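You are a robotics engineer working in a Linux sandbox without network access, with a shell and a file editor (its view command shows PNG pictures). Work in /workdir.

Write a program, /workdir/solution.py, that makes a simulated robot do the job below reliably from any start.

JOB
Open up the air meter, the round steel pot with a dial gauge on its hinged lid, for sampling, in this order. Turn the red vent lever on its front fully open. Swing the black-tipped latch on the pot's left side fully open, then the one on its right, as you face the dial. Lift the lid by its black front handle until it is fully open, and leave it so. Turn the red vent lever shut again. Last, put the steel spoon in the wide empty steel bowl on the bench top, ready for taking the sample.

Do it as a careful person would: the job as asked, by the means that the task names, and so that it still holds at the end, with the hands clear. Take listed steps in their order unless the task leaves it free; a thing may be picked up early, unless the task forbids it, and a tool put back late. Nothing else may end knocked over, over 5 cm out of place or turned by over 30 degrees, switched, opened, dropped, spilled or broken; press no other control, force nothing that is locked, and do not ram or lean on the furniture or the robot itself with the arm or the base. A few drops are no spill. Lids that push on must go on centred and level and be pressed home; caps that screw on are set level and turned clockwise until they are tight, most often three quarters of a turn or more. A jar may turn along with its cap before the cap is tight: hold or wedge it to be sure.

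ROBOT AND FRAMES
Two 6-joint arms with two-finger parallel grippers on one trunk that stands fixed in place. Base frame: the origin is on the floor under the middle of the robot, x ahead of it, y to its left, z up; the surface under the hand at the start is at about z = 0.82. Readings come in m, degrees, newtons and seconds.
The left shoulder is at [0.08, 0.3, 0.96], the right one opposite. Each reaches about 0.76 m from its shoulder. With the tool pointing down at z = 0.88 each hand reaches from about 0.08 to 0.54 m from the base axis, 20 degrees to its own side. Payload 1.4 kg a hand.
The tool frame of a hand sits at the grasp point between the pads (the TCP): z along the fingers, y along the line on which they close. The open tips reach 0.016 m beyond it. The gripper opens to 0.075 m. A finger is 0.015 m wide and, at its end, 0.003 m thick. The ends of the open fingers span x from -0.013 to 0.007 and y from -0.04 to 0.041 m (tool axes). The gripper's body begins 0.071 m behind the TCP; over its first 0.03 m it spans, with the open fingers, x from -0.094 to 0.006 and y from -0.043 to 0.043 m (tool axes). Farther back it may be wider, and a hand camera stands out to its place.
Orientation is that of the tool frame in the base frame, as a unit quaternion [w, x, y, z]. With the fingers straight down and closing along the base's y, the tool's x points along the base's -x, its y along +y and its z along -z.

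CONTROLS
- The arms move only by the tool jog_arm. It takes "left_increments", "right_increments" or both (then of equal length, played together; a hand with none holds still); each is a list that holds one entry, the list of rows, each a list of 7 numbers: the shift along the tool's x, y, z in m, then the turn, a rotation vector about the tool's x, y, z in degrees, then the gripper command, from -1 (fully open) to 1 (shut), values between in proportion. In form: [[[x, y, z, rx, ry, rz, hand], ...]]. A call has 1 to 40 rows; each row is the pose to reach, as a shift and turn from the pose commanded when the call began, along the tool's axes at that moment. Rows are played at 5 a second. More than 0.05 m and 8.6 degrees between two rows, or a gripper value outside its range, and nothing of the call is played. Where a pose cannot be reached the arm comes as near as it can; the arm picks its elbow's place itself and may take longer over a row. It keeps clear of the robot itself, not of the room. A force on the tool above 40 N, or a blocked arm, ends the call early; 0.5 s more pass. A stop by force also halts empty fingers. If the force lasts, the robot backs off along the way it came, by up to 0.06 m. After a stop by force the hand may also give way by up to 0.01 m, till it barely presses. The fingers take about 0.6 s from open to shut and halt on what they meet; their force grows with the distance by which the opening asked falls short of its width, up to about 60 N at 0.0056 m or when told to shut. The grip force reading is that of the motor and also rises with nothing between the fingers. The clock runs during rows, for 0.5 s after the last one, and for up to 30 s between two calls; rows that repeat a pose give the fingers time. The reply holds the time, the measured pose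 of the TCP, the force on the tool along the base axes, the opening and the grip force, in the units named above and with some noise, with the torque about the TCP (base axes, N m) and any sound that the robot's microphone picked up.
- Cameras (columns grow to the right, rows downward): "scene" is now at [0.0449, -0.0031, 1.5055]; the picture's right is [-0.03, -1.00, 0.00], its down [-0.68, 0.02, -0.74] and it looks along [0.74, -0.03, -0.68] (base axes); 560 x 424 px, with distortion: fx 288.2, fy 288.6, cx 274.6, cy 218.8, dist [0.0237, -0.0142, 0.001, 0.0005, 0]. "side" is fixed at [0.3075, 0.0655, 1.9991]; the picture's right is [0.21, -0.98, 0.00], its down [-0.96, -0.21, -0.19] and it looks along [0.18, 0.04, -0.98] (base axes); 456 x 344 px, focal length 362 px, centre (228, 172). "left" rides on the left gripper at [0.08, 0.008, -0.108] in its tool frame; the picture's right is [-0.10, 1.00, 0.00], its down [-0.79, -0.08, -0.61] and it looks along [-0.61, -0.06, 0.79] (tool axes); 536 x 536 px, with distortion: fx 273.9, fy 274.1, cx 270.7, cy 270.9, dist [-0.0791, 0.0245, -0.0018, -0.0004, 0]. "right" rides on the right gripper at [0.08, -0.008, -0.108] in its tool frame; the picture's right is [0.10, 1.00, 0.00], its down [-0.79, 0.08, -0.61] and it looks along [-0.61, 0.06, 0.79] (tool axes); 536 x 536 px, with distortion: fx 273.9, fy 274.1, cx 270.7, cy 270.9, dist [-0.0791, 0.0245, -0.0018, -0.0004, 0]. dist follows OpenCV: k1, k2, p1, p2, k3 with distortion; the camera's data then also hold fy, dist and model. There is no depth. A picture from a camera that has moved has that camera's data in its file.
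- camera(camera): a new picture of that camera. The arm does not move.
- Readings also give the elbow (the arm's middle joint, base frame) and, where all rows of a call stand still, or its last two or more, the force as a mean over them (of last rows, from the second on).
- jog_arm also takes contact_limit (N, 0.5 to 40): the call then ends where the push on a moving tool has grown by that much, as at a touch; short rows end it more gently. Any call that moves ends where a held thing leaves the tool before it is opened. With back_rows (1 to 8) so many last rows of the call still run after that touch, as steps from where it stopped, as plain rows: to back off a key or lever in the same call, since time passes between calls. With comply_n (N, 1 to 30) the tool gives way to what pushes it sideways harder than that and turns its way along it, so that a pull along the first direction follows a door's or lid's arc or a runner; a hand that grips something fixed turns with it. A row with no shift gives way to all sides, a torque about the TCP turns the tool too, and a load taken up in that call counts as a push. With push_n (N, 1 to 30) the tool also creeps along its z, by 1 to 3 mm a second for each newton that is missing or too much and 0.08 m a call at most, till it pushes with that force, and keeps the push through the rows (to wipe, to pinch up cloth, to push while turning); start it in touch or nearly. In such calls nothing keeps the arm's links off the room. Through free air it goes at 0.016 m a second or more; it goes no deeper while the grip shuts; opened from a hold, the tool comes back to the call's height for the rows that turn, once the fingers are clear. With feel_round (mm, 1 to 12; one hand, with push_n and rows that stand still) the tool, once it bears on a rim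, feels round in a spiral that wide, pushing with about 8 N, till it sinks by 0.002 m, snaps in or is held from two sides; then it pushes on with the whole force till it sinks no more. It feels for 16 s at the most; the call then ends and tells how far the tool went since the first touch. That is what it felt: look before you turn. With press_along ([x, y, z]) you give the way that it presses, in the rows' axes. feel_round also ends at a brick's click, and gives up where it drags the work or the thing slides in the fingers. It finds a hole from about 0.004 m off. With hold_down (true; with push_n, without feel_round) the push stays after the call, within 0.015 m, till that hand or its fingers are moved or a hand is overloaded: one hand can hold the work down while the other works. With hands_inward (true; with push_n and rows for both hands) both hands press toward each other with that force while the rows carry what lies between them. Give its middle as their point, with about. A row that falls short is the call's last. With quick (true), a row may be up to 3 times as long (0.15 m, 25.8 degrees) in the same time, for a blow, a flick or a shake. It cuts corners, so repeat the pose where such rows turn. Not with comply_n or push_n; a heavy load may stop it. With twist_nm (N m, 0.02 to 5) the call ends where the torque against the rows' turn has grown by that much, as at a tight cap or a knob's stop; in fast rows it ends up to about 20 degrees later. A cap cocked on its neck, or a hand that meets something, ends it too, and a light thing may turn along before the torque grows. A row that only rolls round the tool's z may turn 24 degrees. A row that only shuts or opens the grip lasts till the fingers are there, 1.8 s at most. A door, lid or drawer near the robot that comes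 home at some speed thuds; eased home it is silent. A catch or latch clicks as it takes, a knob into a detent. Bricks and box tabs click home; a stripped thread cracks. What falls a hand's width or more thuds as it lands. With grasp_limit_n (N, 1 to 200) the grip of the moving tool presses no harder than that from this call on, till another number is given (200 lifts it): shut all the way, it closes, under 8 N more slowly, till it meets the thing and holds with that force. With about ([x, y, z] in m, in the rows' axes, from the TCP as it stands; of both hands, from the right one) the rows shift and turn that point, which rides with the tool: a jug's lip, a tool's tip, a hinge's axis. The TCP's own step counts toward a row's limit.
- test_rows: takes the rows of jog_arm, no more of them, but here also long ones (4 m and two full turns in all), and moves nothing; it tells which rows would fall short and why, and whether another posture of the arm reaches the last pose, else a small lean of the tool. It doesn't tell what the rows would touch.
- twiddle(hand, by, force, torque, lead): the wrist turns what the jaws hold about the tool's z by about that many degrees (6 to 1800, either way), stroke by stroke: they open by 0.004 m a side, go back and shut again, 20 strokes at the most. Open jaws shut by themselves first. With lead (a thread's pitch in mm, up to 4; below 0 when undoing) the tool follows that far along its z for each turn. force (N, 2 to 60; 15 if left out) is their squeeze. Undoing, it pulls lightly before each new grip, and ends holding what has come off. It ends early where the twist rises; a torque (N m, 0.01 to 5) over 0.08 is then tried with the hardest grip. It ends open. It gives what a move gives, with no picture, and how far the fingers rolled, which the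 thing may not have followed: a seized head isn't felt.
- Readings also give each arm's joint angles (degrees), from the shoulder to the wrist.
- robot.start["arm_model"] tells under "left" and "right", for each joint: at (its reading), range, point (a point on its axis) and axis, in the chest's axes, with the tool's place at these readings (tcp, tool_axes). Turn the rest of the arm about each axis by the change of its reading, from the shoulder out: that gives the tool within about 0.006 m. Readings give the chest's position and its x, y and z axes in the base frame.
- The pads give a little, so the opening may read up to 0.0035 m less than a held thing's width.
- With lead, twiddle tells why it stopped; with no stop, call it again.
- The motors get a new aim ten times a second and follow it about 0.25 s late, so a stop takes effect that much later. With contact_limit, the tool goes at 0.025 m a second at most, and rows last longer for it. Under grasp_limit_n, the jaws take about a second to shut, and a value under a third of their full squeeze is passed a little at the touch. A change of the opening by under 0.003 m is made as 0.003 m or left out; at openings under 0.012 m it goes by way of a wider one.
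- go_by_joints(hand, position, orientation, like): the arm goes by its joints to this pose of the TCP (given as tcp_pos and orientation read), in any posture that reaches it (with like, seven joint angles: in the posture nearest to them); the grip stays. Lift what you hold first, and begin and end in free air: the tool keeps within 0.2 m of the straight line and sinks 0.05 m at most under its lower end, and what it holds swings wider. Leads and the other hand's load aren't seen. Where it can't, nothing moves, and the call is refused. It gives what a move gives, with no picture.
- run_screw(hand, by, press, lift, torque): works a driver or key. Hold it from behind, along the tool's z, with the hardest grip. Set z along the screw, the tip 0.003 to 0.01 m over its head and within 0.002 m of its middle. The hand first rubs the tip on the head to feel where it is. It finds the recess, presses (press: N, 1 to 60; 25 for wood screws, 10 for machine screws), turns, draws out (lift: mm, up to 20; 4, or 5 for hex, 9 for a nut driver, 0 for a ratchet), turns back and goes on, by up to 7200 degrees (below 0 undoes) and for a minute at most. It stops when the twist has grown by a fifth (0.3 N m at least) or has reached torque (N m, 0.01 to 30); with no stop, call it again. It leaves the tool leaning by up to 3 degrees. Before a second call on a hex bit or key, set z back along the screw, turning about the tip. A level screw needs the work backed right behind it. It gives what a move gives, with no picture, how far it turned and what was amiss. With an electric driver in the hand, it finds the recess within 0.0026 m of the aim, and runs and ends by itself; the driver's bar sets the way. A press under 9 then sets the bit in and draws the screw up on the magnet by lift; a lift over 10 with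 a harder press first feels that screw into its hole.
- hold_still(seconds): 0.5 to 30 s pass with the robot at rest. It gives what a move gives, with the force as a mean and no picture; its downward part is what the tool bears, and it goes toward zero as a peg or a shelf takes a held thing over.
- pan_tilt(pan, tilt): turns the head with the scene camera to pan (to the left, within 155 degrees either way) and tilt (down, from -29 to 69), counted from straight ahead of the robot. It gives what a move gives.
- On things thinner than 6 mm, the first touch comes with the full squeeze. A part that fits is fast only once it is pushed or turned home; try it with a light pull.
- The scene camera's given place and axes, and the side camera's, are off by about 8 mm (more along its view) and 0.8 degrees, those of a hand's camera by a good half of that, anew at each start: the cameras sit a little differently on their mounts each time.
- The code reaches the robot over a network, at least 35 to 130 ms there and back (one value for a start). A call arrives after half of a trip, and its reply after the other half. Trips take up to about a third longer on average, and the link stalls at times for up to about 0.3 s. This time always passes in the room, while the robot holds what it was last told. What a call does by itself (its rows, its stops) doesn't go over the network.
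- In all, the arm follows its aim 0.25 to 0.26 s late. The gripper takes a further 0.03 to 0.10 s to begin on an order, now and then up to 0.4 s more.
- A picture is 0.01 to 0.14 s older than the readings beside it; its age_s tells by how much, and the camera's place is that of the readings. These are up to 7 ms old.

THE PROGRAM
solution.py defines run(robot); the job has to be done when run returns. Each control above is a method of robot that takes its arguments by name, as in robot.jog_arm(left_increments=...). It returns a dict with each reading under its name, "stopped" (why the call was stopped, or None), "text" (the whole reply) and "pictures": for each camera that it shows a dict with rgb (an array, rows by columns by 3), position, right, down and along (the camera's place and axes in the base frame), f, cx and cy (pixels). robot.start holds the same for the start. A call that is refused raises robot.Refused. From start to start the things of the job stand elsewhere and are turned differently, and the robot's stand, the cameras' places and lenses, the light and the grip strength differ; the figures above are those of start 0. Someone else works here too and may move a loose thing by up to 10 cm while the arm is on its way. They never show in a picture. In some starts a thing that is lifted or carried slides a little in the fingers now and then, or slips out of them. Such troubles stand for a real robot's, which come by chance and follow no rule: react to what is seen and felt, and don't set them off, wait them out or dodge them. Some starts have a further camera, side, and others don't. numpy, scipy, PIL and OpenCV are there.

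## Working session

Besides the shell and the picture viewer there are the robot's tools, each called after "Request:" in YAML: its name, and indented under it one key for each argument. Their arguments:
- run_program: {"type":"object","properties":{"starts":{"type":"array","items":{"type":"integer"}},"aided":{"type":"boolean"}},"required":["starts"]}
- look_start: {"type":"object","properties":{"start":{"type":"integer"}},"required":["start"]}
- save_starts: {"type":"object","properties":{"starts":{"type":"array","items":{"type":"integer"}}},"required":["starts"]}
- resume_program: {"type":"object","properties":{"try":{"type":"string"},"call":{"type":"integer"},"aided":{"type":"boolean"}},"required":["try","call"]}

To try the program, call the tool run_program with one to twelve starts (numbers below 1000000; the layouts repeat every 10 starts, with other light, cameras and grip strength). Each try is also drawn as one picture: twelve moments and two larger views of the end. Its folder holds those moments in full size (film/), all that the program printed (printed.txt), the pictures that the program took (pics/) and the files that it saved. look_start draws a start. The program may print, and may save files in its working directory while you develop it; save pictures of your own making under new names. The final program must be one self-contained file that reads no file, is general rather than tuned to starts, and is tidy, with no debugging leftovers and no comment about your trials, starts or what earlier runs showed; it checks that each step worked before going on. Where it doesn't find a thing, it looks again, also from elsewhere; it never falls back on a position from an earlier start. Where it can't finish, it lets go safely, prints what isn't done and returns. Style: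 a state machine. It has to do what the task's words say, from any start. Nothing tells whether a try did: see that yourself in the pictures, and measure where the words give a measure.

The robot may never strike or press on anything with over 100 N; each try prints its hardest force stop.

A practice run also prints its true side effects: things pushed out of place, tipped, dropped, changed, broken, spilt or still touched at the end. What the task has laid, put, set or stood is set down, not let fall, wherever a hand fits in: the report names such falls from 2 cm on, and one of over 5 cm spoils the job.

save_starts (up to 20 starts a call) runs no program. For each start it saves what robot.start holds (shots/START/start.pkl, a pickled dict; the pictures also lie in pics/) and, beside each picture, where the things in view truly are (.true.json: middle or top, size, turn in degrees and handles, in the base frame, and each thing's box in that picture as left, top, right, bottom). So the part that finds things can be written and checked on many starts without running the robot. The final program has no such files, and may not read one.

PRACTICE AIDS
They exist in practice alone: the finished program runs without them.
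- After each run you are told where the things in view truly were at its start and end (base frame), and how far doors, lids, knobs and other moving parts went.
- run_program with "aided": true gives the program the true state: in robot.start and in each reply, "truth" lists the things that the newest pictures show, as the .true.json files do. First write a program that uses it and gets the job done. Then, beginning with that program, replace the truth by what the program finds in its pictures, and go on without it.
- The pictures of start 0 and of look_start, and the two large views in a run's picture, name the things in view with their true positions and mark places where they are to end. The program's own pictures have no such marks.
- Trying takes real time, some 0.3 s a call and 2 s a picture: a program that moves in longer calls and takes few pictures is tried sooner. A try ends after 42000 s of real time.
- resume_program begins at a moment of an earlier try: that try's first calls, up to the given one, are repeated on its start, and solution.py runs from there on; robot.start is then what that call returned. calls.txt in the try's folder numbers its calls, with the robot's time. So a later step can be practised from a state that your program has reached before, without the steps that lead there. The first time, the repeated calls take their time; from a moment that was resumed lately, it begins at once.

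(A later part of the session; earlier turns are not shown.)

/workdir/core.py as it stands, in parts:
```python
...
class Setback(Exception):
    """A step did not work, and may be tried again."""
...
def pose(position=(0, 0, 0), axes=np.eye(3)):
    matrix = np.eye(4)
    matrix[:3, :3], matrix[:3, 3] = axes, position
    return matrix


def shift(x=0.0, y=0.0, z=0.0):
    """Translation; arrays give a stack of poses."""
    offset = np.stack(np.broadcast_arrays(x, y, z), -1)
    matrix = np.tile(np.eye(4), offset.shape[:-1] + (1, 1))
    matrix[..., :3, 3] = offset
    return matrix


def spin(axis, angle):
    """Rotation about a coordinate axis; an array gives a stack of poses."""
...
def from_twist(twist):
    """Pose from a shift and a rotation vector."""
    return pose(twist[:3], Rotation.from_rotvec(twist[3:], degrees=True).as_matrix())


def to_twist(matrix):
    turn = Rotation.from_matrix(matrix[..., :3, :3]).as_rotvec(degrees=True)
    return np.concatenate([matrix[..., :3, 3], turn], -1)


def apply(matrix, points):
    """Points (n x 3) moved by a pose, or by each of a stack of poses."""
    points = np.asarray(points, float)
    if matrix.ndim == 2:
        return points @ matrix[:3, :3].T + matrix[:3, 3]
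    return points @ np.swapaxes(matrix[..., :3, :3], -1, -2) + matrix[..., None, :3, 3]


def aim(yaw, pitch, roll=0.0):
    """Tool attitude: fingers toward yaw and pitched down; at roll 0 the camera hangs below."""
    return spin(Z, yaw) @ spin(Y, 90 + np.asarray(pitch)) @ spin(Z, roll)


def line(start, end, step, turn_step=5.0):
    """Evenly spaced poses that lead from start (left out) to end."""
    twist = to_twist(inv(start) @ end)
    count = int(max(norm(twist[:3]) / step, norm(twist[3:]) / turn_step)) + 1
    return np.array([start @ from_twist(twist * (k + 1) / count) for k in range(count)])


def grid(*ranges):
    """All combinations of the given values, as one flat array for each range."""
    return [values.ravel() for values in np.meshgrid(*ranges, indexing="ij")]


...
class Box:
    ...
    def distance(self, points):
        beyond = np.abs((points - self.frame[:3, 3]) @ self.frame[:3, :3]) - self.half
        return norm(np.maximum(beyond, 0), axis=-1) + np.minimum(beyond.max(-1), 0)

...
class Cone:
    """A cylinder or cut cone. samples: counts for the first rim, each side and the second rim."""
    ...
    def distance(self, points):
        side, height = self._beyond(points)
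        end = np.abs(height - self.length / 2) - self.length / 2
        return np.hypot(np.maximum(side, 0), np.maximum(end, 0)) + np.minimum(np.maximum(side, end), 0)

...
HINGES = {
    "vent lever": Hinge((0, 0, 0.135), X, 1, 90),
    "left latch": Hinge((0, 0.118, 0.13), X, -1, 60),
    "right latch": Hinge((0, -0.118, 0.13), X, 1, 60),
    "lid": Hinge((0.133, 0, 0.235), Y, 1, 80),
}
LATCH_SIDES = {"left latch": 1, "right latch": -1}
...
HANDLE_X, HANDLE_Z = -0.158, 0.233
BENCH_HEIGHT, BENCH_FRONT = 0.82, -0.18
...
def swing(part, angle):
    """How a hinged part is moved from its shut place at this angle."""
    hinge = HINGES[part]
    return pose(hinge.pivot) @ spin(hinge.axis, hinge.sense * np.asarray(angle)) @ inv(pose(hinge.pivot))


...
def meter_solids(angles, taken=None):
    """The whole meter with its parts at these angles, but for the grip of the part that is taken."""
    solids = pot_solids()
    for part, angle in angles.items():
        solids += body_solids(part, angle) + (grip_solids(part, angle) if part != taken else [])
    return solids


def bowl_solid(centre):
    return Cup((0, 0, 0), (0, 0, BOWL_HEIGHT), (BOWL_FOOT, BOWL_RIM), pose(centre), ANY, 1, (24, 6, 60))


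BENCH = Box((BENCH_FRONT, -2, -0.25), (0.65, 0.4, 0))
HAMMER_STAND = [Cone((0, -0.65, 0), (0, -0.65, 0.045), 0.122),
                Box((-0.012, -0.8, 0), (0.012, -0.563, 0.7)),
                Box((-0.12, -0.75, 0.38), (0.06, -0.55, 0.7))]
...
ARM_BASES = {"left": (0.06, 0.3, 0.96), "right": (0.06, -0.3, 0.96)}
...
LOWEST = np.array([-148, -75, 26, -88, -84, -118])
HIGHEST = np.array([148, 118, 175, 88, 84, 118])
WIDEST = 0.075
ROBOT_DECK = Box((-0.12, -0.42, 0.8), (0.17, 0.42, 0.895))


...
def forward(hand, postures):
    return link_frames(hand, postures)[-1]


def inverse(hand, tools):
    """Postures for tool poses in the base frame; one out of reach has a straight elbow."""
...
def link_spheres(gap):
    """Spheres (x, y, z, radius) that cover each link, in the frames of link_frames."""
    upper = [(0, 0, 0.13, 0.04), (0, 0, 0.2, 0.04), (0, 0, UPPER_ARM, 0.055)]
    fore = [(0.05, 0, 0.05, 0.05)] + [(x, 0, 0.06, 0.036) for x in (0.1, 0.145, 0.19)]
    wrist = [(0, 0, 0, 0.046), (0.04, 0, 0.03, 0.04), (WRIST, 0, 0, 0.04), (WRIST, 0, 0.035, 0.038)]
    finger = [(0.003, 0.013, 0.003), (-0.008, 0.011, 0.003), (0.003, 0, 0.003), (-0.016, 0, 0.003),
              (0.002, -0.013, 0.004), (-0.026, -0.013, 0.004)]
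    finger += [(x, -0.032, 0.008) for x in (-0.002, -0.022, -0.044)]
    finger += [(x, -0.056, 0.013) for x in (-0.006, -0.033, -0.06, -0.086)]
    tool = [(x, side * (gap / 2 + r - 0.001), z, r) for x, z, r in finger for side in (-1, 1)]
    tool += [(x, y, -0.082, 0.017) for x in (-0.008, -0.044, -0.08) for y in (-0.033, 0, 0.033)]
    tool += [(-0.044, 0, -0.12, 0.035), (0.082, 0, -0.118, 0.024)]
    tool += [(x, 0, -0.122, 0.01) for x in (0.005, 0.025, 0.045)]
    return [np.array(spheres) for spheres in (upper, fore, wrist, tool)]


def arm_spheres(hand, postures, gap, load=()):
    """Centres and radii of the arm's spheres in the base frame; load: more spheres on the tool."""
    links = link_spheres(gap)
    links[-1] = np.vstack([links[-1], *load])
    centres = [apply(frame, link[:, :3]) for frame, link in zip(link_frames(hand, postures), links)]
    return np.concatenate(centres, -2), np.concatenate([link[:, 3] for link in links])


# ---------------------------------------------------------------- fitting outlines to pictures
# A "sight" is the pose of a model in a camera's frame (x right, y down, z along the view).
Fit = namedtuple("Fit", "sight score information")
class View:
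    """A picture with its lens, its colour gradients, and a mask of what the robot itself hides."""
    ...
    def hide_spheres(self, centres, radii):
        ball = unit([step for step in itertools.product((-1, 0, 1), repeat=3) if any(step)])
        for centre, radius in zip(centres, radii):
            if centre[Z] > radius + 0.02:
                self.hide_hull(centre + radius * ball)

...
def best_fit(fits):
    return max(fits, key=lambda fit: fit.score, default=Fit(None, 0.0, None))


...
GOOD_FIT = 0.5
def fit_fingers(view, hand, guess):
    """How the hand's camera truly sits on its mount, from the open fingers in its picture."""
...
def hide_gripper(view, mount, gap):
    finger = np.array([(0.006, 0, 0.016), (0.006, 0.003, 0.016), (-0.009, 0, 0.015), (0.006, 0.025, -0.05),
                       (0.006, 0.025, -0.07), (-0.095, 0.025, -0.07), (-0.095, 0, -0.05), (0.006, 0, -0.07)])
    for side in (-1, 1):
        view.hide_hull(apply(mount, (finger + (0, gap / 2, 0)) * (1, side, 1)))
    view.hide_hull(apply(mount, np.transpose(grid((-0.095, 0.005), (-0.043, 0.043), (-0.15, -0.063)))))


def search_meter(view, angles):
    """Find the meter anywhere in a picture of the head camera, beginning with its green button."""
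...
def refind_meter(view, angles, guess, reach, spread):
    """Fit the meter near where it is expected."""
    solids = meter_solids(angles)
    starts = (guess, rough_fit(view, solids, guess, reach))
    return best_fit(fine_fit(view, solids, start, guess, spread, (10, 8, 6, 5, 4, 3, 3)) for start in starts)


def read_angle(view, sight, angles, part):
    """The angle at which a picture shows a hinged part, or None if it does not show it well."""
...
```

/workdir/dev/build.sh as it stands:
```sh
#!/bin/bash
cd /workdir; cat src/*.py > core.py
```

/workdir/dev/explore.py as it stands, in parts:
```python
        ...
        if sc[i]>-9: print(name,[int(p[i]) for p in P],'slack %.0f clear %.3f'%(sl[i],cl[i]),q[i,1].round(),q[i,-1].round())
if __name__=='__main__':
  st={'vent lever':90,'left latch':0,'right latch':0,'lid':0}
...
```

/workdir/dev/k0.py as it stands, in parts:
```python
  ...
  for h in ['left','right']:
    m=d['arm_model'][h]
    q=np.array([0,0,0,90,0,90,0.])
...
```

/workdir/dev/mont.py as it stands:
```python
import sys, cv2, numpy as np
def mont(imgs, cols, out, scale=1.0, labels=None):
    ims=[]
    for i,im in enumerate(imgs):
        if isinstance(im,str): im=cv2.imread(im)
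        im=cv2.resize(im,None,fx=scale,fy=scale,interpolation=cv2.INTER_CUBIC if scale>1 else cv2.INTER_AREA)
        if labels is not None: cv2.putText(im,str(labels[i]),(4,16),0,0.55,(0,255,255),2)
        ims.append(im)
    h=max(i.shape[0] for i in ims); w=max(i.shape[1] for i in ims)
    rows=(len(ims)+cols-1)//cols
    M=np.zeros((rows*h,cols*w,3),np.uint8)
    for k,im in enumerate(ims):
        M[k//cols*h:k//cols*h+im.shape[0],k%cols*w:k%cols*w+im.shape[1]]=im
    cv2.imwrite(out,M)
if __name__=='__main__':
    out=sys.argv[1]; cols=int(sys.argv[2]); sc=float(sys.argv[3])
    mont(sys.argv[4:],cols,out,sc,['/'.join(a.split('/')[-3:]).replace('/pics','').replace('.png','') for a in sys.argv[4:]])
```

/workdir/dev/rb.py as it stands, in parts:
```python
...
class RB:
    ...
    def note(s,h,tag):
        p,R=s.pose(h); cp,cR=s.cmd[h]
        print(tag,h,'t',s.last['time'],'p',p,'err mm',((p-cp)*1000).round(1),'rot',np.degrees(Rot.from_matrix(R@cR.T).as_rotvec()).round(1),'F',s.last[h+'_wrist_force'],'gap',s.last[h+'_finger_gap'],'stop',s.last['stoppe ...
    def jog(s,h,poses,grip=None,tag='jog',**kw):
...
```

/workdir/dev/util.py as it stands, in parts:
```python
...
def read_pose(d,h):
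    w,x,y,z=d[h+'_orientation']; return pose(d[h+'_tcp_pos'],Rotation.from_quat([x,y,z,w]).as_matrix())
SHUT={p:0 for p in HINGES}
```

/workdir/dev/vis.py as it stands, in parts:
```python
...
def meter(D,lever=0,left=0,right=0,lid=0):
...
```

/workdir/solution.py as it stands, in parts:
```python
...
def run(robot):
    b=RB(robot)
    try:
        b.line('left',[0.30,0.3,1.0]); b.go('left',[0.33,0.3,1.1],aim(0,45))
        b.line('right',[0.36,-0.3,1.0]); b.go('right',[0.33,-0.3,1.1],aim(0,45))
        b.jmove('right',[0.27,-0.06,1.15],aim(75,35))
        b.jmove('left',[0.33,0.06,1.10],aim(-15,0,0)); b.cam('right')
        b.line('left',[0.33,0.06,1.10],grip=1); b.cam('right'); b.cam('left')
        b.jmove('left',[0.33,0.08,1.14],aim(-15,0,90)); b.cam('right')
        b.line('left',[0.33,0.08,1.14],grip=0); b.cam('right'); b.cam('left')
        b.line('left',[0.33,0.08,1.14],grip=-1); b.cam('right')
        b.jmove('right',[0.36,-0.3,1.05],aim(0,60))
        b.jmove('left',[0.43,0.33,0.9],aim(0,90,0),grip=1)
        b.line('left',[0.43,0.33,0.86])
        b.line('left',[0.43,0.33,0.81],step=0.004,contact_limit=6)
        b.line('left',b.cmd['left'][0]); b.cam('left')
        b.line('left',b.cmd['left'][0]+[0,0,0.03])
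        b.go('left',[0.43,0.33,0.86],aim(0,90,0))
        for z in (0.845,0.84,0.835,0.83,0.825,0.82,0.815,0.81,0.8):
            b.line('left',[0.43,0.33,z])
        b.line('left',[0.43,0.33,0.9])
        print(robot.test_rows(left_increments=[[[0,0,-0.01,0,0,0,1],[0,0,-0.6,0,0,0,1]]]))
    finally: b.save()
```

```bash
cd /workdir; cat > src/g_control.py <<'E'
# ---------------------------------------------------------------- what the robot knows

class Calibration:
    """Kalman filter for the bench's place (x, y, z, yaw) and the error in each joint's reading."""

    JOINTS = {"left": slice(4, 10), "right": slice(10, 16)}
    FIRST_SPREAD = [0.015, 0.015, 0.003, 1.0] + 2 * [0.6, 0.6, 0.6, 2.0, 2.0, 2.0]
    JOINT_DRIFT = np.array([0.25, 0.25, 0.25, 0.7, 0.7, 0.7])

    def __init__(self):
        self.state = np.zeros(16)
        self.covariance = np.diag(self.FIRST_SPREAD) ** 2

    def bench(self, nudge=0.0):
        x, y, z, yaw = (self.state + nudge)[:4]
        return shift(x, y, z) @ spin(Z, yaw)

    def errors(self, hand, nudge=0.0):
        return (self.state + nudge)[self.JOINTS[hand]]

    def tool(self, hand, reading, nudge=0.0):
        """Where on the bench the tool truly is when it is read at this pose."""
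        return inv(self.bench(nudge)) @ forward(hand, inverse(hand, reading) + self.errors(hand, nudge))

    def update(self, hand, reading, mount, fit):
        """Take in a sight of the meter from a hand's camera."""
        joints = self.JOINTS[hand]
        self.covariance[joints, joints] += np.diag(self.JOINT_DRIFT ** 2)
        unsight = self.tool(hand, reading) @ inv(mount)
        slopes = np.array([to_twist(mount @ inv(self.tool(hand, reading, nudge)) @ unsight) / 1e-5
                           for nudge in 1e-5 * np.eye(16)]).T
        gain = self.covariance @ slopes.T @ inv(slopes @ self.covariance @ slopes.T + inv(fit.information))
        self.state += gain @ to_twist(fit.sight @ unsight)
        self.covariance -= gain @ slopes @ self.covariance


class World:
    """The robot with its latest readings, and where the things around it are."""

    def __init__(self, robot):
        self.robot = robot
        self.readings = robot.start
        self.calibration = Calibration()
        self.angles = {part: 0.0 for part in HINGES}
        self.bowl = None
        self.arms = {hand: Arm(self, hand) for hand in ARM_BASES}

    def solids(self, angles=None, taken=None):
        bowl = [] if self.bowl is None else [bowl_solid(self.bowl)]
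        return meter_solids({**self.angles, **(angles or {})}, taken) + HAMMER_STAND + bowl

    def scene_view(self):
        view = View(self.robot.camera(camera="scene")["pictures"]["scene"])
        for arm in self.arms.values():
            centres, radii = arm.spheres()
            view.hide_spheres(apply(inv(view.pose), centres), radii + 0.008)
        return view

    def face(self, point):
        """Turn the head toward a point on the bench."""
        x, y, z = apply(self.calibration.bench(), point) - (0, 0, self.robot.start["pictures"]["scene"]["position"][Z])
        self.robot.pan_tilt(pan=float(np.degrees(np.arctan2(y, x))),
                            tilt=float(min(np.degrees(np.arctan2(-z, np.hypot(x, y))), 65)))


# ---------------------------------------------------------------- moving an arm

FOLDED = np.array([0, -35, 125, 50, 0, 0])
TRAVEL_MARGIN = 0.035


class Arm:
    """One arm. Its methods take true poses on the bench; only `command` is in the readings' terms."""

    def __init__(self, world, hand):
        self.world, self.robot, self.hand = world, world.robot, hand
        self.command = self.reading()
        self.command_exact = False
        self.trim = np.zeros(3)
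        self.opening = WIDEST
        self.load = []
        self.given_mount = inv(View(self.robot.start["pictures"][hand]).pose) @ self.reading()
        self.mount = Fit(self.given_mount, 0.0, None)

    def read(self, name):
        return self.world.readings[f"{self.hand}_{name}"]

    def reading(self):
        return pose(self.read("tcp_pos"), Rotation.from_quat(np.roll(self.read("orientation"), -1)).as_matrix())

    def tool(self):
        return self.world.calibration.tool(self.hand, self.reading())

    def target(self):
        """The pose that the tool has last been sent to."""
        return self.world.calibration.tool(self.hand, pose(-self.trim) @ self.command)

    def postures(self, tools):
        return inverse(self.hand, self.world.calibration.bench() @ tools)

    def slack(self, postures):
        return slack(postures - self.world.calibration.errors(self.hand))

    def spheres(self):
        return arm_spheres(self.hand, inverse(self.hand, self.reading()), self.read("finger_gap"))

    def clearance(self, postures, solids, gap, load=()):
        """The arm's least distance to the solids, the robot's deck and the other arm."""
        centres, radii = arm_spheres(self.hand, postures, gap, load)
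        others, other_radii = next(arm for arm in self.world.arms.values() if arm is not self).spheres()
        room = np.minimum(distance(solids, apply(inv(self.world.calibration.bench()), centres)),
                          distance(ROBOT_BODY, centres))
        for other, radius in zip(others[other_radii > 0.012], other_radii[other_radii > 0.012]):
            room = np.minimum(room, norm(centres - other, axis=-1) - max(radius, 0.06))
        return (room - radii).min(-1)

    def play(self, commands, **options):
        """Send poses in the readings' terms. False if the robot stopped on the way."""
        grip = float(np.clip(1 - 2 * self.opening / WIDEST, -1, 1))
        rows = [self.command]
        for command in commands:
            rows.extend(line(rows[-1], command, 0.045, 8.0))
        for first in range(1, len(rows), 40):
            batch = np.array(rows[first:first + 40])
            increments = [twist + [grip] for twist in to_twist(inv(self.command) @ batch).tolist()]
            self.world.readings = self.robot.jog_arm(**{f"{self.hand}_increments": [increments]}, **options)
            self.command = batch[-1]
            if self.world.readings["stopped"]:
                self.command, self.command_exact, self.trim = self.reading(), False, np.zeros(3)
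                return False
        return True

    def pin_command(self):
        """In free air, make sure that the robot's commanded pose is the one on record here."""
        yaw, shoulder, elbow, pitch, wag, roll = inverse(self.hand, self.command).tolist()
        side = -1 if self.hand == "left" else 1
        try:
            self.world.readings = self.robot.go_by_joints(
                hand=self.hand, position=self.command[:3, 3].tolist(),
                orientation=np.roll(Rotation.from_matrix(self.command[:3, :3]).as_quat(), 1).tolist(),
                like=[side * yaw, shoulder, 0.0, elbow, pitch, 90 - side * wag, side * roll])
            self.command_exact = not self.world.readings["stopped"]
        except self.robot.Refused:
            self.command_exact = False

    def pass_postures(self, postures, **options):
        postures = postures - self.world.calibration.errors(self.hand)
        return self.play(pose(self.trim) @ forward(self.hand, np.clip(postures, LOWEST - STRETCH, HIGHEST)), **options)

    def follow(self, tools, **options):
        return self.pass_postures(self.postures(np.asarray(tools)), **options)

    def glide(self, goal, step=0.012):
        """A short straight move on which nothing should be met."""
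        if not self.follow(line(self.target(), goal, step)):
            raise Setback(f"the {self.hand} hand was stopped: {self.world.readings['stopped']}")

    def settle(self, tolerance=0.0015):
        """Trim the command until the soft arm has truly come to its target."""
        for _ in range(3):
            miss = self.command[:3, 3] - self.trim - self.reading()[:3, 3]
            if norm(miss) < tolerance or norm(self.trim + miss) > 0.016:
                break
            self.trim = self.trim + miss
            self.play([pose(miss) @ self.command])

    def relax(self):
        """Take the strain off whatever is held, by commanding the pose that the tool has."""
        self.trim = np.zeros(3)
        self.play(line(self.command, self.reading(), 0.008, 3.0))

    def open_to(self, opening):
        if opening != self.opening:
            self.opening = opening
            self.play([self.command] * 2)

    def grasp(self, force):
        """Shut the fingers, and tell the gap at which they halt."""
        self.opening = 0.0
        self.play([self.command] * 3, grasp_limit_n=force)
        return self.read("finger_gap")

    def joint_line(self, start, end):
        """Postures from start (left out) to end, one row's travel apart."""
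        tools = forward(self.hand, np.linspace(start, end, 11))
        steps = to_twist(inv(tools[:-1]) @ tools[1:])
        count = max(norm(steps[:, :3], axis=1).max() / 0.003, norm(steps[:, 3:], axis=1).max() / 0.7,
                    np.abs(end - start).max() / 8)
        return np.linspace(start, end, int(count) + 2)[1:]

    def detours(self, posture):
        """Postures by which the arm might leave or reach this one."""
        tool = forward(self.hand, posture)
        back, up = grid((0, 0.05, 0.1), (0, 0.05, 0.1, 0.16))
        folding = np.outer((0.25, 0.5, 0.75, 1), (FOLDED - posture) * (0, 1, 1, 1, 0, 0))
        scatter = np.random.default_rng(0).normal((0, -15, 0, 0, 0, 0), (14, 14, 18, 20, 20, 10), (24, 6))
        postures = np.vstack([inverse(self.hand, shift(z=up) @ tool @ shift(z=-back))[1:],
                              posture + folding, posture + scatter])
        return [posture, *postures[self.slack(postures) > 1]]

    def route(self, goal):
        """Postures that lead to the goal clear of everything known, or None."""
        start, solids = self.postures(self.target()), self.world.solids() + [BENCH]
        ends = np.array([start, goal])
        end_places = forward(self.hand, ends)[:, :3, 3]
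        end_room = self.clearance(ends, solids, self.opening, self.load) - 0.004

        def is_clear(a, b):
            path = self.joint_line(a, b)
            away = norm(forward(self.hand, path)[:, None, :3, 3] - end_places, axis=-1)
            needed = np.minimum((end_room + 0.15 * away).min(1), TRAVEL_MARGIN)
            return (self.clearance(path, solids, self.opening, self.load) >= needed).all()

        def length(pair):
            return norm(np.diff([start, *pair, goal], axis=0) * (1, 1, 0.7, 0.4, 0.4, 0.2), axis=1).sum()

        if is_clear(start, goal):
            return self.joint_line(start, goal)
        exits = [posture for posture in self.detours(start) if is_clear(start, posture)]
        entries = [posture for posture in self.detours(goal) if is_clear(goal, posture)]
        for a, b in sorted(itertools.product(exits, entries), key=length):
            if is_clear(a, b):
                return np.vstack([self.joint_line(start, a), self.joint_line(a, b), self.joint_line(b, goal)])
        return None

    def sweep(self, postures):
        """Go through free air; after a bump, back off the way the arm came."""
        if not self.command_exact:
            self.pin_command()
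        self.trim = np.zeros(3)
        if not self.pass_postures(np.vstack([postures, postures[-1]])):
            reason = self.world.readings["stopped"]
            reached = norm(postures - self.postures(self.tool()), axis=1).argmin()
            self.pass_postures(postures[max(reached - 3, 0):max(reached, 1)][::-1])
            raise Setback(f"the {self.hand} arm was stopped on its way: {reason}")

    def travel(self, goal):
        """Go to a posture by a clear route."""
        postures = self.route(goal)
        if postures is None:
            raise Setback(f"the {self.hand} arm has no clear way")
        self.sweep(postures)

    def fold_up(self):
        """Draw the hand up and in from where it hangs at first, before anything has been seen."""
        start = inverse(self.hand, self.command)
        self.sweep(self.joint_line(start, np.r_[start[0], FOLDED[1:]]))

    def view(self):
        """A picture of the hand's camera, and the bench's sight in it by the present calibration."""
        view = View(self.robot.camera(camera=self.hand)["pictures"][self.hand])
        if self.mount.score < 0.8 and self.read("finger_gap") > WIDEST - 0.001:
            self.mount = best_fit([self.mount, fit_fingers(view, self.hand, self.given_mount)])
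        hide_gripper(view, self.mount.sight, self.read("finger_gap"))
        return view, self.mount.sight @ inv(self.tool())

    def look_at_meter(self):
        """Calibrate the arm on the meter. Gives the view and the meter's sight, None if it isn't seen."""
        view, guess = self.view()
        fit = refind_meter(view, self.world.angles, guess, 64, (0.012, 4.0))
        if fit.score < GOOD_FIT:
            return view, None
        self.world.calibration.update(self.hand, self.reading(), self.mount.sight, fit)
        return view, fit.sight


E
python3 - <<'E'
s=open('/workdir/src/d_kinematics.py').read()
s=s.replace('''ROBOT_DECK = Box((-0.12, -0.42, 0.8), (0.17, 0.42, 0.895))
''','''ROBOT_BODY = [Box((-0.12, -0.42, 0.8), (0.17, 0.42, 0.895))]
ROBOT_BODY += [Cone((0, 0, -0.07), (0, 0, 0.04), 0.06, pose(base)) for base in ARM_BASES.values()]
''').replace("upper = [(0, 0, 0.13, 0.04), (0, 0, 0.2, 0.04)","upper = [(0, 0, 0.2, 0.04)").replace("WIDEST = 0.075\n","STRETCH = np.array([0, 0, 6, 0, 0, 0])  # how much straighter than planned the elbow may get\nWIDEST = 0.075\n")
open('/workdir/src/d_kinematics.py','w').write(s)
E
cat > src/h_plans.py <<'E'
# ---------------------------------------------------------------- ways to work a hinged part
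# Each function gives the tool's poses (one row for each way, one column for each of the part's
# angles) and how awkward each way is.

def lever_ways(part, angles):
    yaw, pitch = grid(range(-25, 26, 5), range(-15, 11, 5))
    grips = shift(-0.146, 0, 0.178) @ aim(yaw, pitch)
    return swing(part, angles) @ grips[:, None], (yaw / 30) ** 2 + (pitch / 30) ** 2


def latch_ways(part, angles):
    side = LATCH_SIDES[part]
    shut_yaw, open_yaw, roll = grid(range(20, 61, 5), range(0, 41, 5), (-90, 90))
    yaw = shut_yaw[:, None] + np.outer(open_yaw - shut_yaw, angles / HINGES[part].travel)
    grips = shift(0.001, side * 0.152, 0.228) @ aim(-side * yaw, 0, roll[:, None])
    return swing(part, angles) @ grips, np.abs(shut_yaw - open_yaw) / 60


def lid_ways(part, angles):
    yaw, shut_pitch, open_pitch, roll = grid(range(-30, 31, 10), (0, 10), range(-30, 11, 5), (-90, 90))
    pitch = shut_pitch[:, None] + np.outer(open_pitch - shut_pitch, angles / HINGES[part].travel)
    bar = swing(part, angles) @ shift(HANDLE_X, 0, HANDLE_Z) @ spin(Y, pitch - angles)
    return bar @ aim(yaw, 0, roll)[:, None] @ shift(0.006), (yaw / 30) ** 2 + (shut_pitch - open_pitch) / 100


Handling = namedtuple("Handling", "ways opening widths force step overtravel tolerance")
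LATCH_HANDLING = Handling(latch_ways, 0.05, (0.015, 0.03), 40, 4, 5, 3.0)
HANDLING = {
    "vent lever": Handling(lever_ways, 0.04, (0.008, 0.02), 60, 5, 7, 3.0),
    "left latch": LATCH_HANDLING,
    "right latch": LATCH_HANDLING,
    "lid": Handling(lid_ways, 0.034, (0.006, 0.017), 30, 2, 1, 2.5),
}
STAND_OFF = shift(z=-0.05)


class Way(namedtuple("Way", "arm part number")):
    """One way for an arm to hold a hinged part."""

    def tools(self, angles):
        return HANDLING[self.part].ways(self.part, np.asarray(angles, float))[0][self.number]

    def tool(self, angle):
        return self.tools([angle])[0]

    def angle_held(self):
        """The part's angle according to where the hand has got to."""
        angles = np.arange(-10, HINGES[self.part].travel + 10, 0.5)
        return angles[norm((self.tools(angles) - self.arm.tool())[:, :3, 3], axis=1).argmin()]


def choose_way(world, part, goal, arms):
    """The way with the most room, in the joints and around the arm, to move a part to the goal angle."""
    handling = HANDLING[part]
    angles = np.linspace(world.angles[part], goal, 6)[[0, 0, 1, 2, 3, 4, 5, 5]]
    gaps = [WIDEST, handling.opening] + 5 * [handling.widths[1]] + [handling.opening]
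    tools, awkward = handling.ways(part, angles)
    tools[:, [0, -1]] = tools[:, [0, -1]] @ STAND_OFF
    best_merit, best = -np.inf, None
    for arm in arms:
        postures = arm.postures(tools)
        spare = arm.slack(postures).min(1)
        usable = np.flatnonzero(spare > 0)
        if not len(usable):
            continue
        room = np.min([arm.clearance(postures[usable, k], world.solids({part: angle}, part) + [BENCH], gap)
                       for k, (angle, gap) in enumerate(zip(angles, gaps))], axis=0)
        merit = (np.minimum(spare[usable], 12) / 12 + np.minimum(room, 0.008) / 0.006 - awkward[usable]
                 - np.abs(postures[usable, :, 4]).max(1) / 150)
        merit[room < 0.001] = -np.inf
        if merit.max() > best_merit:
            best_merit, best = merit.max(), Way(arm, part, usable[merit.argmax()])
    if best is None:
        raise Setback(f"no arm can work the {part}")
    return best


E
cat > src/j_job.py <<'E'
# ---------------------------------------------------------------- the job

class Job:
    """The state machine. A state is a method that returns the next state, or raises Setback."""

    ATTEMPTS = 4

    def __init__(self, robot):
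        self.robot = robot
        self.world = World(robot)
        self.arms = list(self.world.arms.values())
        self.working = None
        self.calibrated = set()

    def run(self):
        state, setbacks = self.find_meter, Counter()
        while state:
            try:
                state = state()
            except (Setback, self.robot.Refused) as trouble:
                print(f"{state.__name__}: {trouble}")
                setbacks[state.__name__] += 1
                if setbacks[state.__name__] >= self.ATTEMPTS:
                    return

    # ---- states

    def find_meter(self):
        for arm in self.arms:
            arm.fold_up()
        first_pan, first_tilt = self.robot.start["head pan, tilt"]
        for pan, tilt in ((first_pan, first_tilt), (0, 40), (45, 35), (-45, 35), (85, 40), (-85, 40)):
            self.robot.pan_tilt(pan=pan, tilt=tilt)
            view = self.world.scene_view()
            fit = search_meter(view, self.world.angles)
            if fit.score > GOOD_FIT:
                bench = view.pose @ fit.sight
                self.world.calibration.state[:4] = (*bench[:2, 3], BENCH_HEIGHT, to_twist(bench)[5])
                return self.open_vent
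        raise Setback("the air meter is not to be seen")

    def open_vent(self):
        self.work("vent lever", 90)
        return self.open_left_latch

    def open_left_latch(self):
        self.work("left latch", 60)
        return self.open_right_latch

    def open_right_latch(self):
        self.work("right latch", 60)
        return self.open_lid

    def open_lid(self):
        self.work("lid", 80)
        return self.shut_vent

    def shut_vent(self):
        self.work("vent lever", 0)
        self.park(self.working)
        return None

    # ---- steps

    def park(self, arm):
        yaw = arm.postures(arm.target())[0]
        arm.travel(np.r_[20 if arm.hand == "left" else -20, FOLDED[1:]])

    def take_up(self, arm):
        """Let this arm do the next work: park the other, and calibrate this one from a safe distance."""
        if self.working not in (None, arm):
            self.park(self.working)
        self.working = arm
        x, y, _ = self.world.calibration.bench()[:3, 3] - ARM_BASES[arm.hand]
        for turn, pitch in ((0, 35), (10, 45), (-10, 28)):
            if arm not in self.calibrated:
                arm.travel(np.array([np.degrees(np.arctan2(y, x)) + turn, -32, 122, pitch, 0, 0]))
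                arm.open_to(WIDEST)
                if arm.look_at_meter()[1] is not None and arm.mount.score > GOOD_FIT:
                    self.calibrated.add(arm)
        if arm not in self.calibrated:
            raise Setback(f"the {arm.hand} hand's camera does not show the meter")

    def inspect(self, arm, part):
        """Look at a part with the hand's camera and note its angle. False if it isn't seen."""
        view, sight = arm.look_at_meter()
        angle = None if sight is None else read_angle(view, sight, self.world.angles, part)
        if angle is not None:
            self.world.angles[part] = float(np.clip(angle, 0, HINGES[part].travel))
        return angle is not None

    def work(self, part, goal):
        """Move a hinged part to one of its stops, and see that it is there."""
        world, handling = self.world, HANDLING[part]
        arm = choose_way(world, part, goal, self.arms).arm
        self.take_up(arm)
        way = choose_way(world, part, goal, [arm])
        arm.travel(arm.postures(way.tool(world.angles[part]) @ STAND_OFF))
        arm.open_to(WIDEST)
        if not self.inspect(arm, part):
            raise Setback(f"the hand's camera does not show the {part}")
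        start = world.angles[part]
        arm.open_to(handling.opening)
        arm.glide(way.tool(start) @ shift(z=-0.035))
        arm.settle(0.003)
        arm.glide(way.tool(start), 0.007)
        arm.settle()
        gap = arm.grasp(handling.force)
        if handling.widths[0] < gap < handling.widths[1]:
            end = goal + np.sign(goal - HINGES[part].travel / 2) * handling.overtravel
            angles = np.linspace(start, end, int(abs(end - start) / handling.step) + 2)[1:]
            for piece in np.array_split(angles, 7):
                if not arm.follow(way.tools(piece)):
                    break
                print("   held", way.angle_held(), "asked", piece[-1])
            world.angles[part] = float(np.clip(way.angle_held(), 0, HINGES[part].travel))
            arm.relax()
        arm.open_to(handling.opening)
        arm.glide(arm.target() @ STAND_OFF)
        arm.open_to(WIDEST)
        self.inspect(arm, part)
        if abs(world.angles[part] - goal) > handling.tolerance:
            raise Setback(f"the {part} stands at {world.angles[part]:.0f} degrees, not at {goal}")


def run(robot):
    Job(robot).run()
E
dev/build.sh
cat > dev/wrap.py <<'E'
"""dev wrapper: logs every call and key perception results"""
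import sys, pickle, time, traceback
sys.path.insert(0,'/workdir')
import numpy as np, core
np.set_printoptions(precision=3,suppress=True,linewidth=220)
class Spy:
    def __init__(s,r): s._r=r; s.start=r.start; s.Refused=r.Refused; s.log=[]; s.world=None
    def __getattr__(s,name):
        def call(**kw):
            try: d=getattr(s._r,name)(**kw)
            except s.Refused as e:
                s.log.append((name,kw,str(e))); print(f'#{len(s.log)} {name} REFUSED {e}'); raise
            s.log.append((name,kw,d)); st=[f.name for f in traceback.extract_stack() if f.filename.endswith('core.py')]
            st=[f for f in st if f not in('run','play','pass_postures','work','sweep')][-2:]
            o=f'#{len(s.log)} {"/".join(st)}'
            h=kw.get('hand') or next((k[:-11] for k in kw if k.endswith('_increments')),None)
            if h and s.world:
                a=s.world.arms[h]; old=s.world.readings; s.world.readings=d; R=a.reading(); T=a.tool(); s.world.readings=old
                C=a.command@core.from_twist(np.array(kw[h+'_increments'][0][-1][:6])) if name=='jog_arm' else a.command
                B=s.world.calibration.bench()[:3,:3].T
                f=lambda v:'['+' '.join('%.0f'%x for x in v)+']'
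                o+=f" {h[0]} t{d['time']} p{f(T[:3,3]*1000)} e{f(B@(R-C)[:3,3]*1000)} r{f(B@core.to_twist(R@np.linalg.inv(C))[3:])} F{f(B@d[h+'_wrist_force'])} gap{d[h+'_finger_gap']*1000:.1f}/{d[h+'_grip_force']:.0f}"
            if d.get('truth'): o+=' T '+' '.join(f"{t['name'].split('meter ')[-1][:3]}={t['now']}" if 'now' in t else f"{t['name'][-5:]}={t['centre']}/{t['yaw']}/{t['tilt']}" for t in d['truth'] if t['name'].split('meter ')[-1] in WATCH)
            if d.get('stopped'): o+=' STOP '+d['stopped']
            ex={k:v for k,v in d.items() if not k.startswith(('left_','right_','chest','head','stop','text','time','truth','pictures','taken','left joints','right joints'))}
            print(o,ex or '')
            return d
        return call
WATCH=['petcock','left clamp','right clamp','lid']
def trace(owner,name,fmt):
    f=getattr(owner,name,None)
    if f is None: return
    def g(*a,**k):
        t=time.process_time(); r=f(*a,**k); o=fmt(r,*a)
        if o: print(f'   {name} {o} ({time.process_time()-t:.1f}s)')
        return r
    setattr(owner,name,g)
tw=lambda T:f'{(core.to_twist(T)[:3]*1000).round(1)} {core.to_twist(T)[3:].round(1)}'
trace(core,'refind_meter',lambda r,v,a,g,*_:f'{r.score:.2f} {tw(r.sight@np.linalg.inv(g))}')
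trace(core,'search_meter',lambda r,*a:f'{r.score:.2f}')
trace(core,'fit_fingers',lambda r,v,h,g:f'{r.score:.2f} {tw(r.sight@np.linalg.inv(g))}')
trace(core,'read_angle',lambda r,v,s,a,p:f'{p} {r}')
trace(core,'choose_way',lambda r,w,p,g,arms:len(arms)==1 and f'{p} {r.arm.hand} {r.number} {r.arm.postures(r.tool(w.angles[p])).round()} {r.arm.postures(r.tool(g)).round()}')
trace(core.Calibration,'update',lambda r,c,h,rd,m,f:f'{c.state[:4].round(4)} {c.errors(h).round(1)} left {tw(np.linalg.inv(m)@f.sight@c.tool(h,rd))}')
def run(robot,body=None):
    spy=Spy(robot)
    try:
        job=core.Job(spy); spy.world=job.world
        body(job) if body else job.run()
    finally:
        if not hasattr(robot,'replay_only_'.strip()) or True: pickle.dump((robot.start,spy.log),open('log.pkl','wb'))
E
cat > dev/sol_dev.py <<'E'
import sys
sys.path.insert(0,'/workdir/dev')
from wrap import run
E
cp dev/sol_dev.py solution.py
cat > dev/fake.py <<'E'
"""kinematic stand-in robot for checking plans offline (no pictures)"""
from util import *
import core
class Fake:
    class Refused(Exception): pass
    def __init__(s,n):
        s.start=pickle.load(open(f'/workdir/shots/{n}/start.pkl','rb')); s.d={k:v for k,v in s.start.items() if k not in('pictures','arm_model')}; s.T={h:read_pose(s.d,h) for h in ARM_BASES}; s.width=0.016; s.rows=0
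    def put(s,h,T):
        s.T[h]=T; s.d=dict(s.d); s.d[h+'_tcp_pos']=T[:3,3].tolist(); s.d[h+'_orientation']=np.roll(Rotation.from_matrix(T[:3,:3]).as_quat(),1).tolist(); return s.d
    def jog_arm(s,**kw):
        h=next(k[:-11] for k in kw if k.endswith('_increments')); rows=kw[h+'_increments'][0]; s.rows+=len(rows)
        d=s.put(h,s.T[h]@from_twist(np.array(rows[-1][:6]))); d[h+'_finger_gap']=max((1-rows[-1][6])*.0375,s.width); return d
    def go_by_joints(s,**kw): return s.d
    def pan_tilt(s,**kw): return s.d
if __name__=='__main__':
  from explore import STANDS
  STANDS.update({'-45':shift(.516,-.657,.82)@spin(Z,-45),'-.1':shift(.58,-.1,.82),'.3':shift(.6,.3,.82),'0':shift(.55,0,.82)})
  for name,B in STANDS.items():
    r=Fake(3 if name=='45' else 0); job=Job(r); job.world.calibration.state[:4]=(*B[:3,3],to_twist(B)[5])
    for a in job.arms: a.fold_up(); a.mount=a.mount._replace(score=1)
    Arm.look_at_meter=lambda s:(None,1); job.inspect=lambda a,p:True; core.print=lambda *a:None
    for part,goal in [('vent lever',90),('left latch',60),('right latch',60),('lid',80),('vent lever',0)]:
        t=time.time(); n=r.rows
        try:
            w=choose_way(job.world,part,goal,job.arms); a0=job.world.angles[part]; job.work(part,goal)
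            q=w.arm.postures(w.tools([a0,goal]))
            print(name,part,w.arm.hand,w.number,q.round().tolist(),'z',w.tool(a0)[:3,2].round(2),w.tool(goal)[:3,2].round(2),'rows',r.rows-n,'%.1fs'%(time.time()-t))
        except Setback as e: print(name,part,'FAIL',e); job.world.angles[part]=goal
E
python3 dev/fake.py
```

```text
.05 vent lever left 33 [[-50.0, 11.0, 137.0, -58.0, 50.0, 0.0], [-58.0, 39.0, 122.0, -71.0, 58.0, 90.0]] z [1. 0. 0.] [ 1. -0.  0.] rows 66 0.4s
.05 left latch FAIL no arm can work the left latch
.05 right latch FAIL no arm can work the right latch
.05 lid left 76 [[-42.0, -1.0, 147.0, -56.0, 32.0, -90.0], [-22.0, 39.0, 42.0, -11.0, 11.0, -82.0]] z [ 0.98 -0.17  0.  ] [ 0.93 -0.17  0.34] rows 91 0.3s
.05 vent lever left 33 [[-58.0, 39.0, 122.0, -71.0, 58.0, 90.0], [-50.0, 11.0, 137.0, -58.0, 50.0, 0.0]] z [ 1. -0.  0.] [1. 0. 0.] rows 82 0.5s
.15 vent lever left 27 [[-33.0, -5.0, 154.0, -60.0, 28.0, 0.0], [-49.0, 23.0, 143.0, -68.0, 48.0, 84.0]] z [ 1.   -0.09  0.  ] [ 1.   -0.   -0.09] rows 61 0.4s
.15 left latch FAIL no arm can work the left latch
.15 right latch FAIL no arm can work the right latch
.15 lid left 98 [[-22.0, -21.0, 151.0, -30.0, 12.0, -94.0], [-11.0, 31.0, 46.0, 4.0, 0.0, -88.0]] z [ 0.97 -0.17 -0.17] [ 0.97 -0.17  0.17] rows 103 0.7s
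.15 vent lever left 27 [[-49.0, 23.0, 143.0, -68.0, 48.0, 84.0], [-33.0, -5.0, 154.0, -60.0, 28.0, 0.0]] z [ 1.   -0.   -0.09] [ 1.   -0.09  0.  ] rows 75 0.5s
.2 vent lever left 27 [[-22.0, -10.0, 159.0, -59.0, 17.0, 0.0], [-42.0, 19.0, 151.0, -74.0, 42.0, 86.0]] z [ 1.   -0.09  0.  ] [ 1.   -0.   -0.09] rows 62 0.4s
.2 left latch FAIL no arm can work the left latch
.2 right latch FAIL no arm can work the right latch
.2 lid left 136 [[-17.0, -26.0, 154.0, -27.0, 17.0, -93.0], [-8.0, 29.0, 43.0, 12.0, 8.0, -89.0]] z [ 0.98  0.   -0.17] [1.   0.   0.09] rows 96 0.7s
.2 vent lever left 28 [[-43.0, 21.0, 148.0, -71.0, 48.0, 85.0], [-22.0, -14.0, 155.0, -46.0, 17.0, -2.0]] z [ 0.99  0.09 -0.09] [ 0.99 -0.09 -0.09] rows 75 0.5s
45 vent lever left 26 [[33.0, 5.0, 152.0, -72.0, 7.0, 1.0], [16.0, 21.0, 147.0, -73.0, 24.0, 87.0]] z [ 0.99 -0.09  0.09] [ 0.99 -0.09 -0.09] rows 65 0.3s
45 left latch FAIL no arm can work the left latch
45 right latch FAIL no arm can work the right latch
45 lid left 110 [[38.0, -6.0, 152.0, -56.0, 7.0, -90.0], [41.0, 44.0, 39.0, -18.0, 3.0, -88.0]] z [1. 0. 0.] [0.91 0.   0.42] rows 97 0.4s
45 vent lever left 27 [[14.0, 23.0, 145.0, -72.0, 31.0, 87.0], [33.0, 0.0, 150.0, -60.0, 7.0, 0.0]] z [ 1.   -0.   -0.09] [ 1.   -0.09  0.  ] rows 77 0.6s
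-45 vent lever right 20 [[-24.0, 8.0, 149.0, -73.0, -31.0, -3.0], [-46.0, 11.0, 155.0, -65.0, -4.0, 90.0]] z [ 0.98 -0.17  0.09] [ 0.98 -0.09 -0.17] rows 68 0.3s
-45 left latch FAIL no arm can work the left latch
-45 right latch FAIL no arm can work the right latch
-45 lid FAIL the right arm has no clear way
-45 vent lever right 22 [[-52.0, 13.0, 153.0, -65.0, 12.0, 89.0], [-25.0, -0.0, 144.0, -47.0, -30.0, 3.0]] z [ 0.98  0.09 -0.17] [ 0.98 -0.17 -0.09] rows 47 0.1s
-.1 vent lever right 26 [[46.0, 11.0, 145.0, -75.0, -51.0, -6.0], [32.0, 14.0, 160.0, -78.0, -37.0, 93.0]] z [ 0.99 -0.09  0.09] [ 0.99 -0.09 -0.09] rows 68 0.4s
-.1 left latch FAIL no arm can work the left latch
-.1 right latch FAIL no arm can work the right latch
-.1 lid right 117 [[40.0, -6.0, 152.0, -56.0, -40.0, 90.0], [20.0, 35.0, 39.0, 5.0, -20.0, 86.0]] z [1. 0. 0.] [0.98 0.   0.17] rows 79 0.5s
-.1 vent lever left 32 [[-67.0, 56.0, 85.0, -51.0, 62.0, 90.0], [-63.0, 37.0, 105.0, -63.0, 62.0, 10.0]] z [ 1.   -0.09  0.  ] [1.   0.   0.09] rows 96 0.4s
.3 vent lever left 27 [[4.0, -9.0, 158.0, -59.0, -9.0, -0.0], [-21.0, 15.0, 160.0, -79.0, 21.0, 88.0]] z [ 1.   -0.09  0.  ] [ 1.   -0.   -0.09] rows 58 0.2s
.3 left latch FAIL no arm can work the left latch
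.3 right latch FAIL no arm can work the right latch
.3 lid left 134 [[10.0, -22.0, 151.0, -29.0, -10.0, -88.0], [5.0, 33.0, 44.0, 4.0, -5.0, -91.0]] z [ 0.98  0.   -0.17] [0.98 0.   0.17] rows 97 0.7s
.3 vent lever left 16 [[-23.0, 4.0, 154.0, -51.0, 27.0, 83.0], [10.0, -11.0, 153.0, -46.0, -25.0, 2.0]] z [ 0.96  0.09 -0.26] [ 0.96 -0.26 -0.09] rows 78 0.5s
0 vent lever left 33 [[-59.0, 15.0, 131.0, -57.0, 59.0, 0.0], [-65.0, 42.0, 114.0, -66.0, 65.0, 90.0]] z [1. 0. 0.] [ 1. -0.  0.] rows 68 0.4s
0 left latch FAIL no arm can work the left latch
0 right latch FAIL no arm can work the right latch
0 lid left 78 [[-53.0, 3.0, 144.0, -56.0, 43.0, -90.0], [-29.0, 38.0, 39.0, -3.0, 18.0, -82.0]] z [ 0.98 -0.17  0.  ] [ 0.95 -0.17  0.25] rows 91 0.4s
0 vent lever left 33 [[-65.0, 42.0, 114.0, -66.0, 65.0, 90.0], [-59.0, 15.0, 131.0, -57.0, 59.0, 0.0]] z [ 1. -0.  0.] [1. 0. 0.] rows 80 0.6s
```

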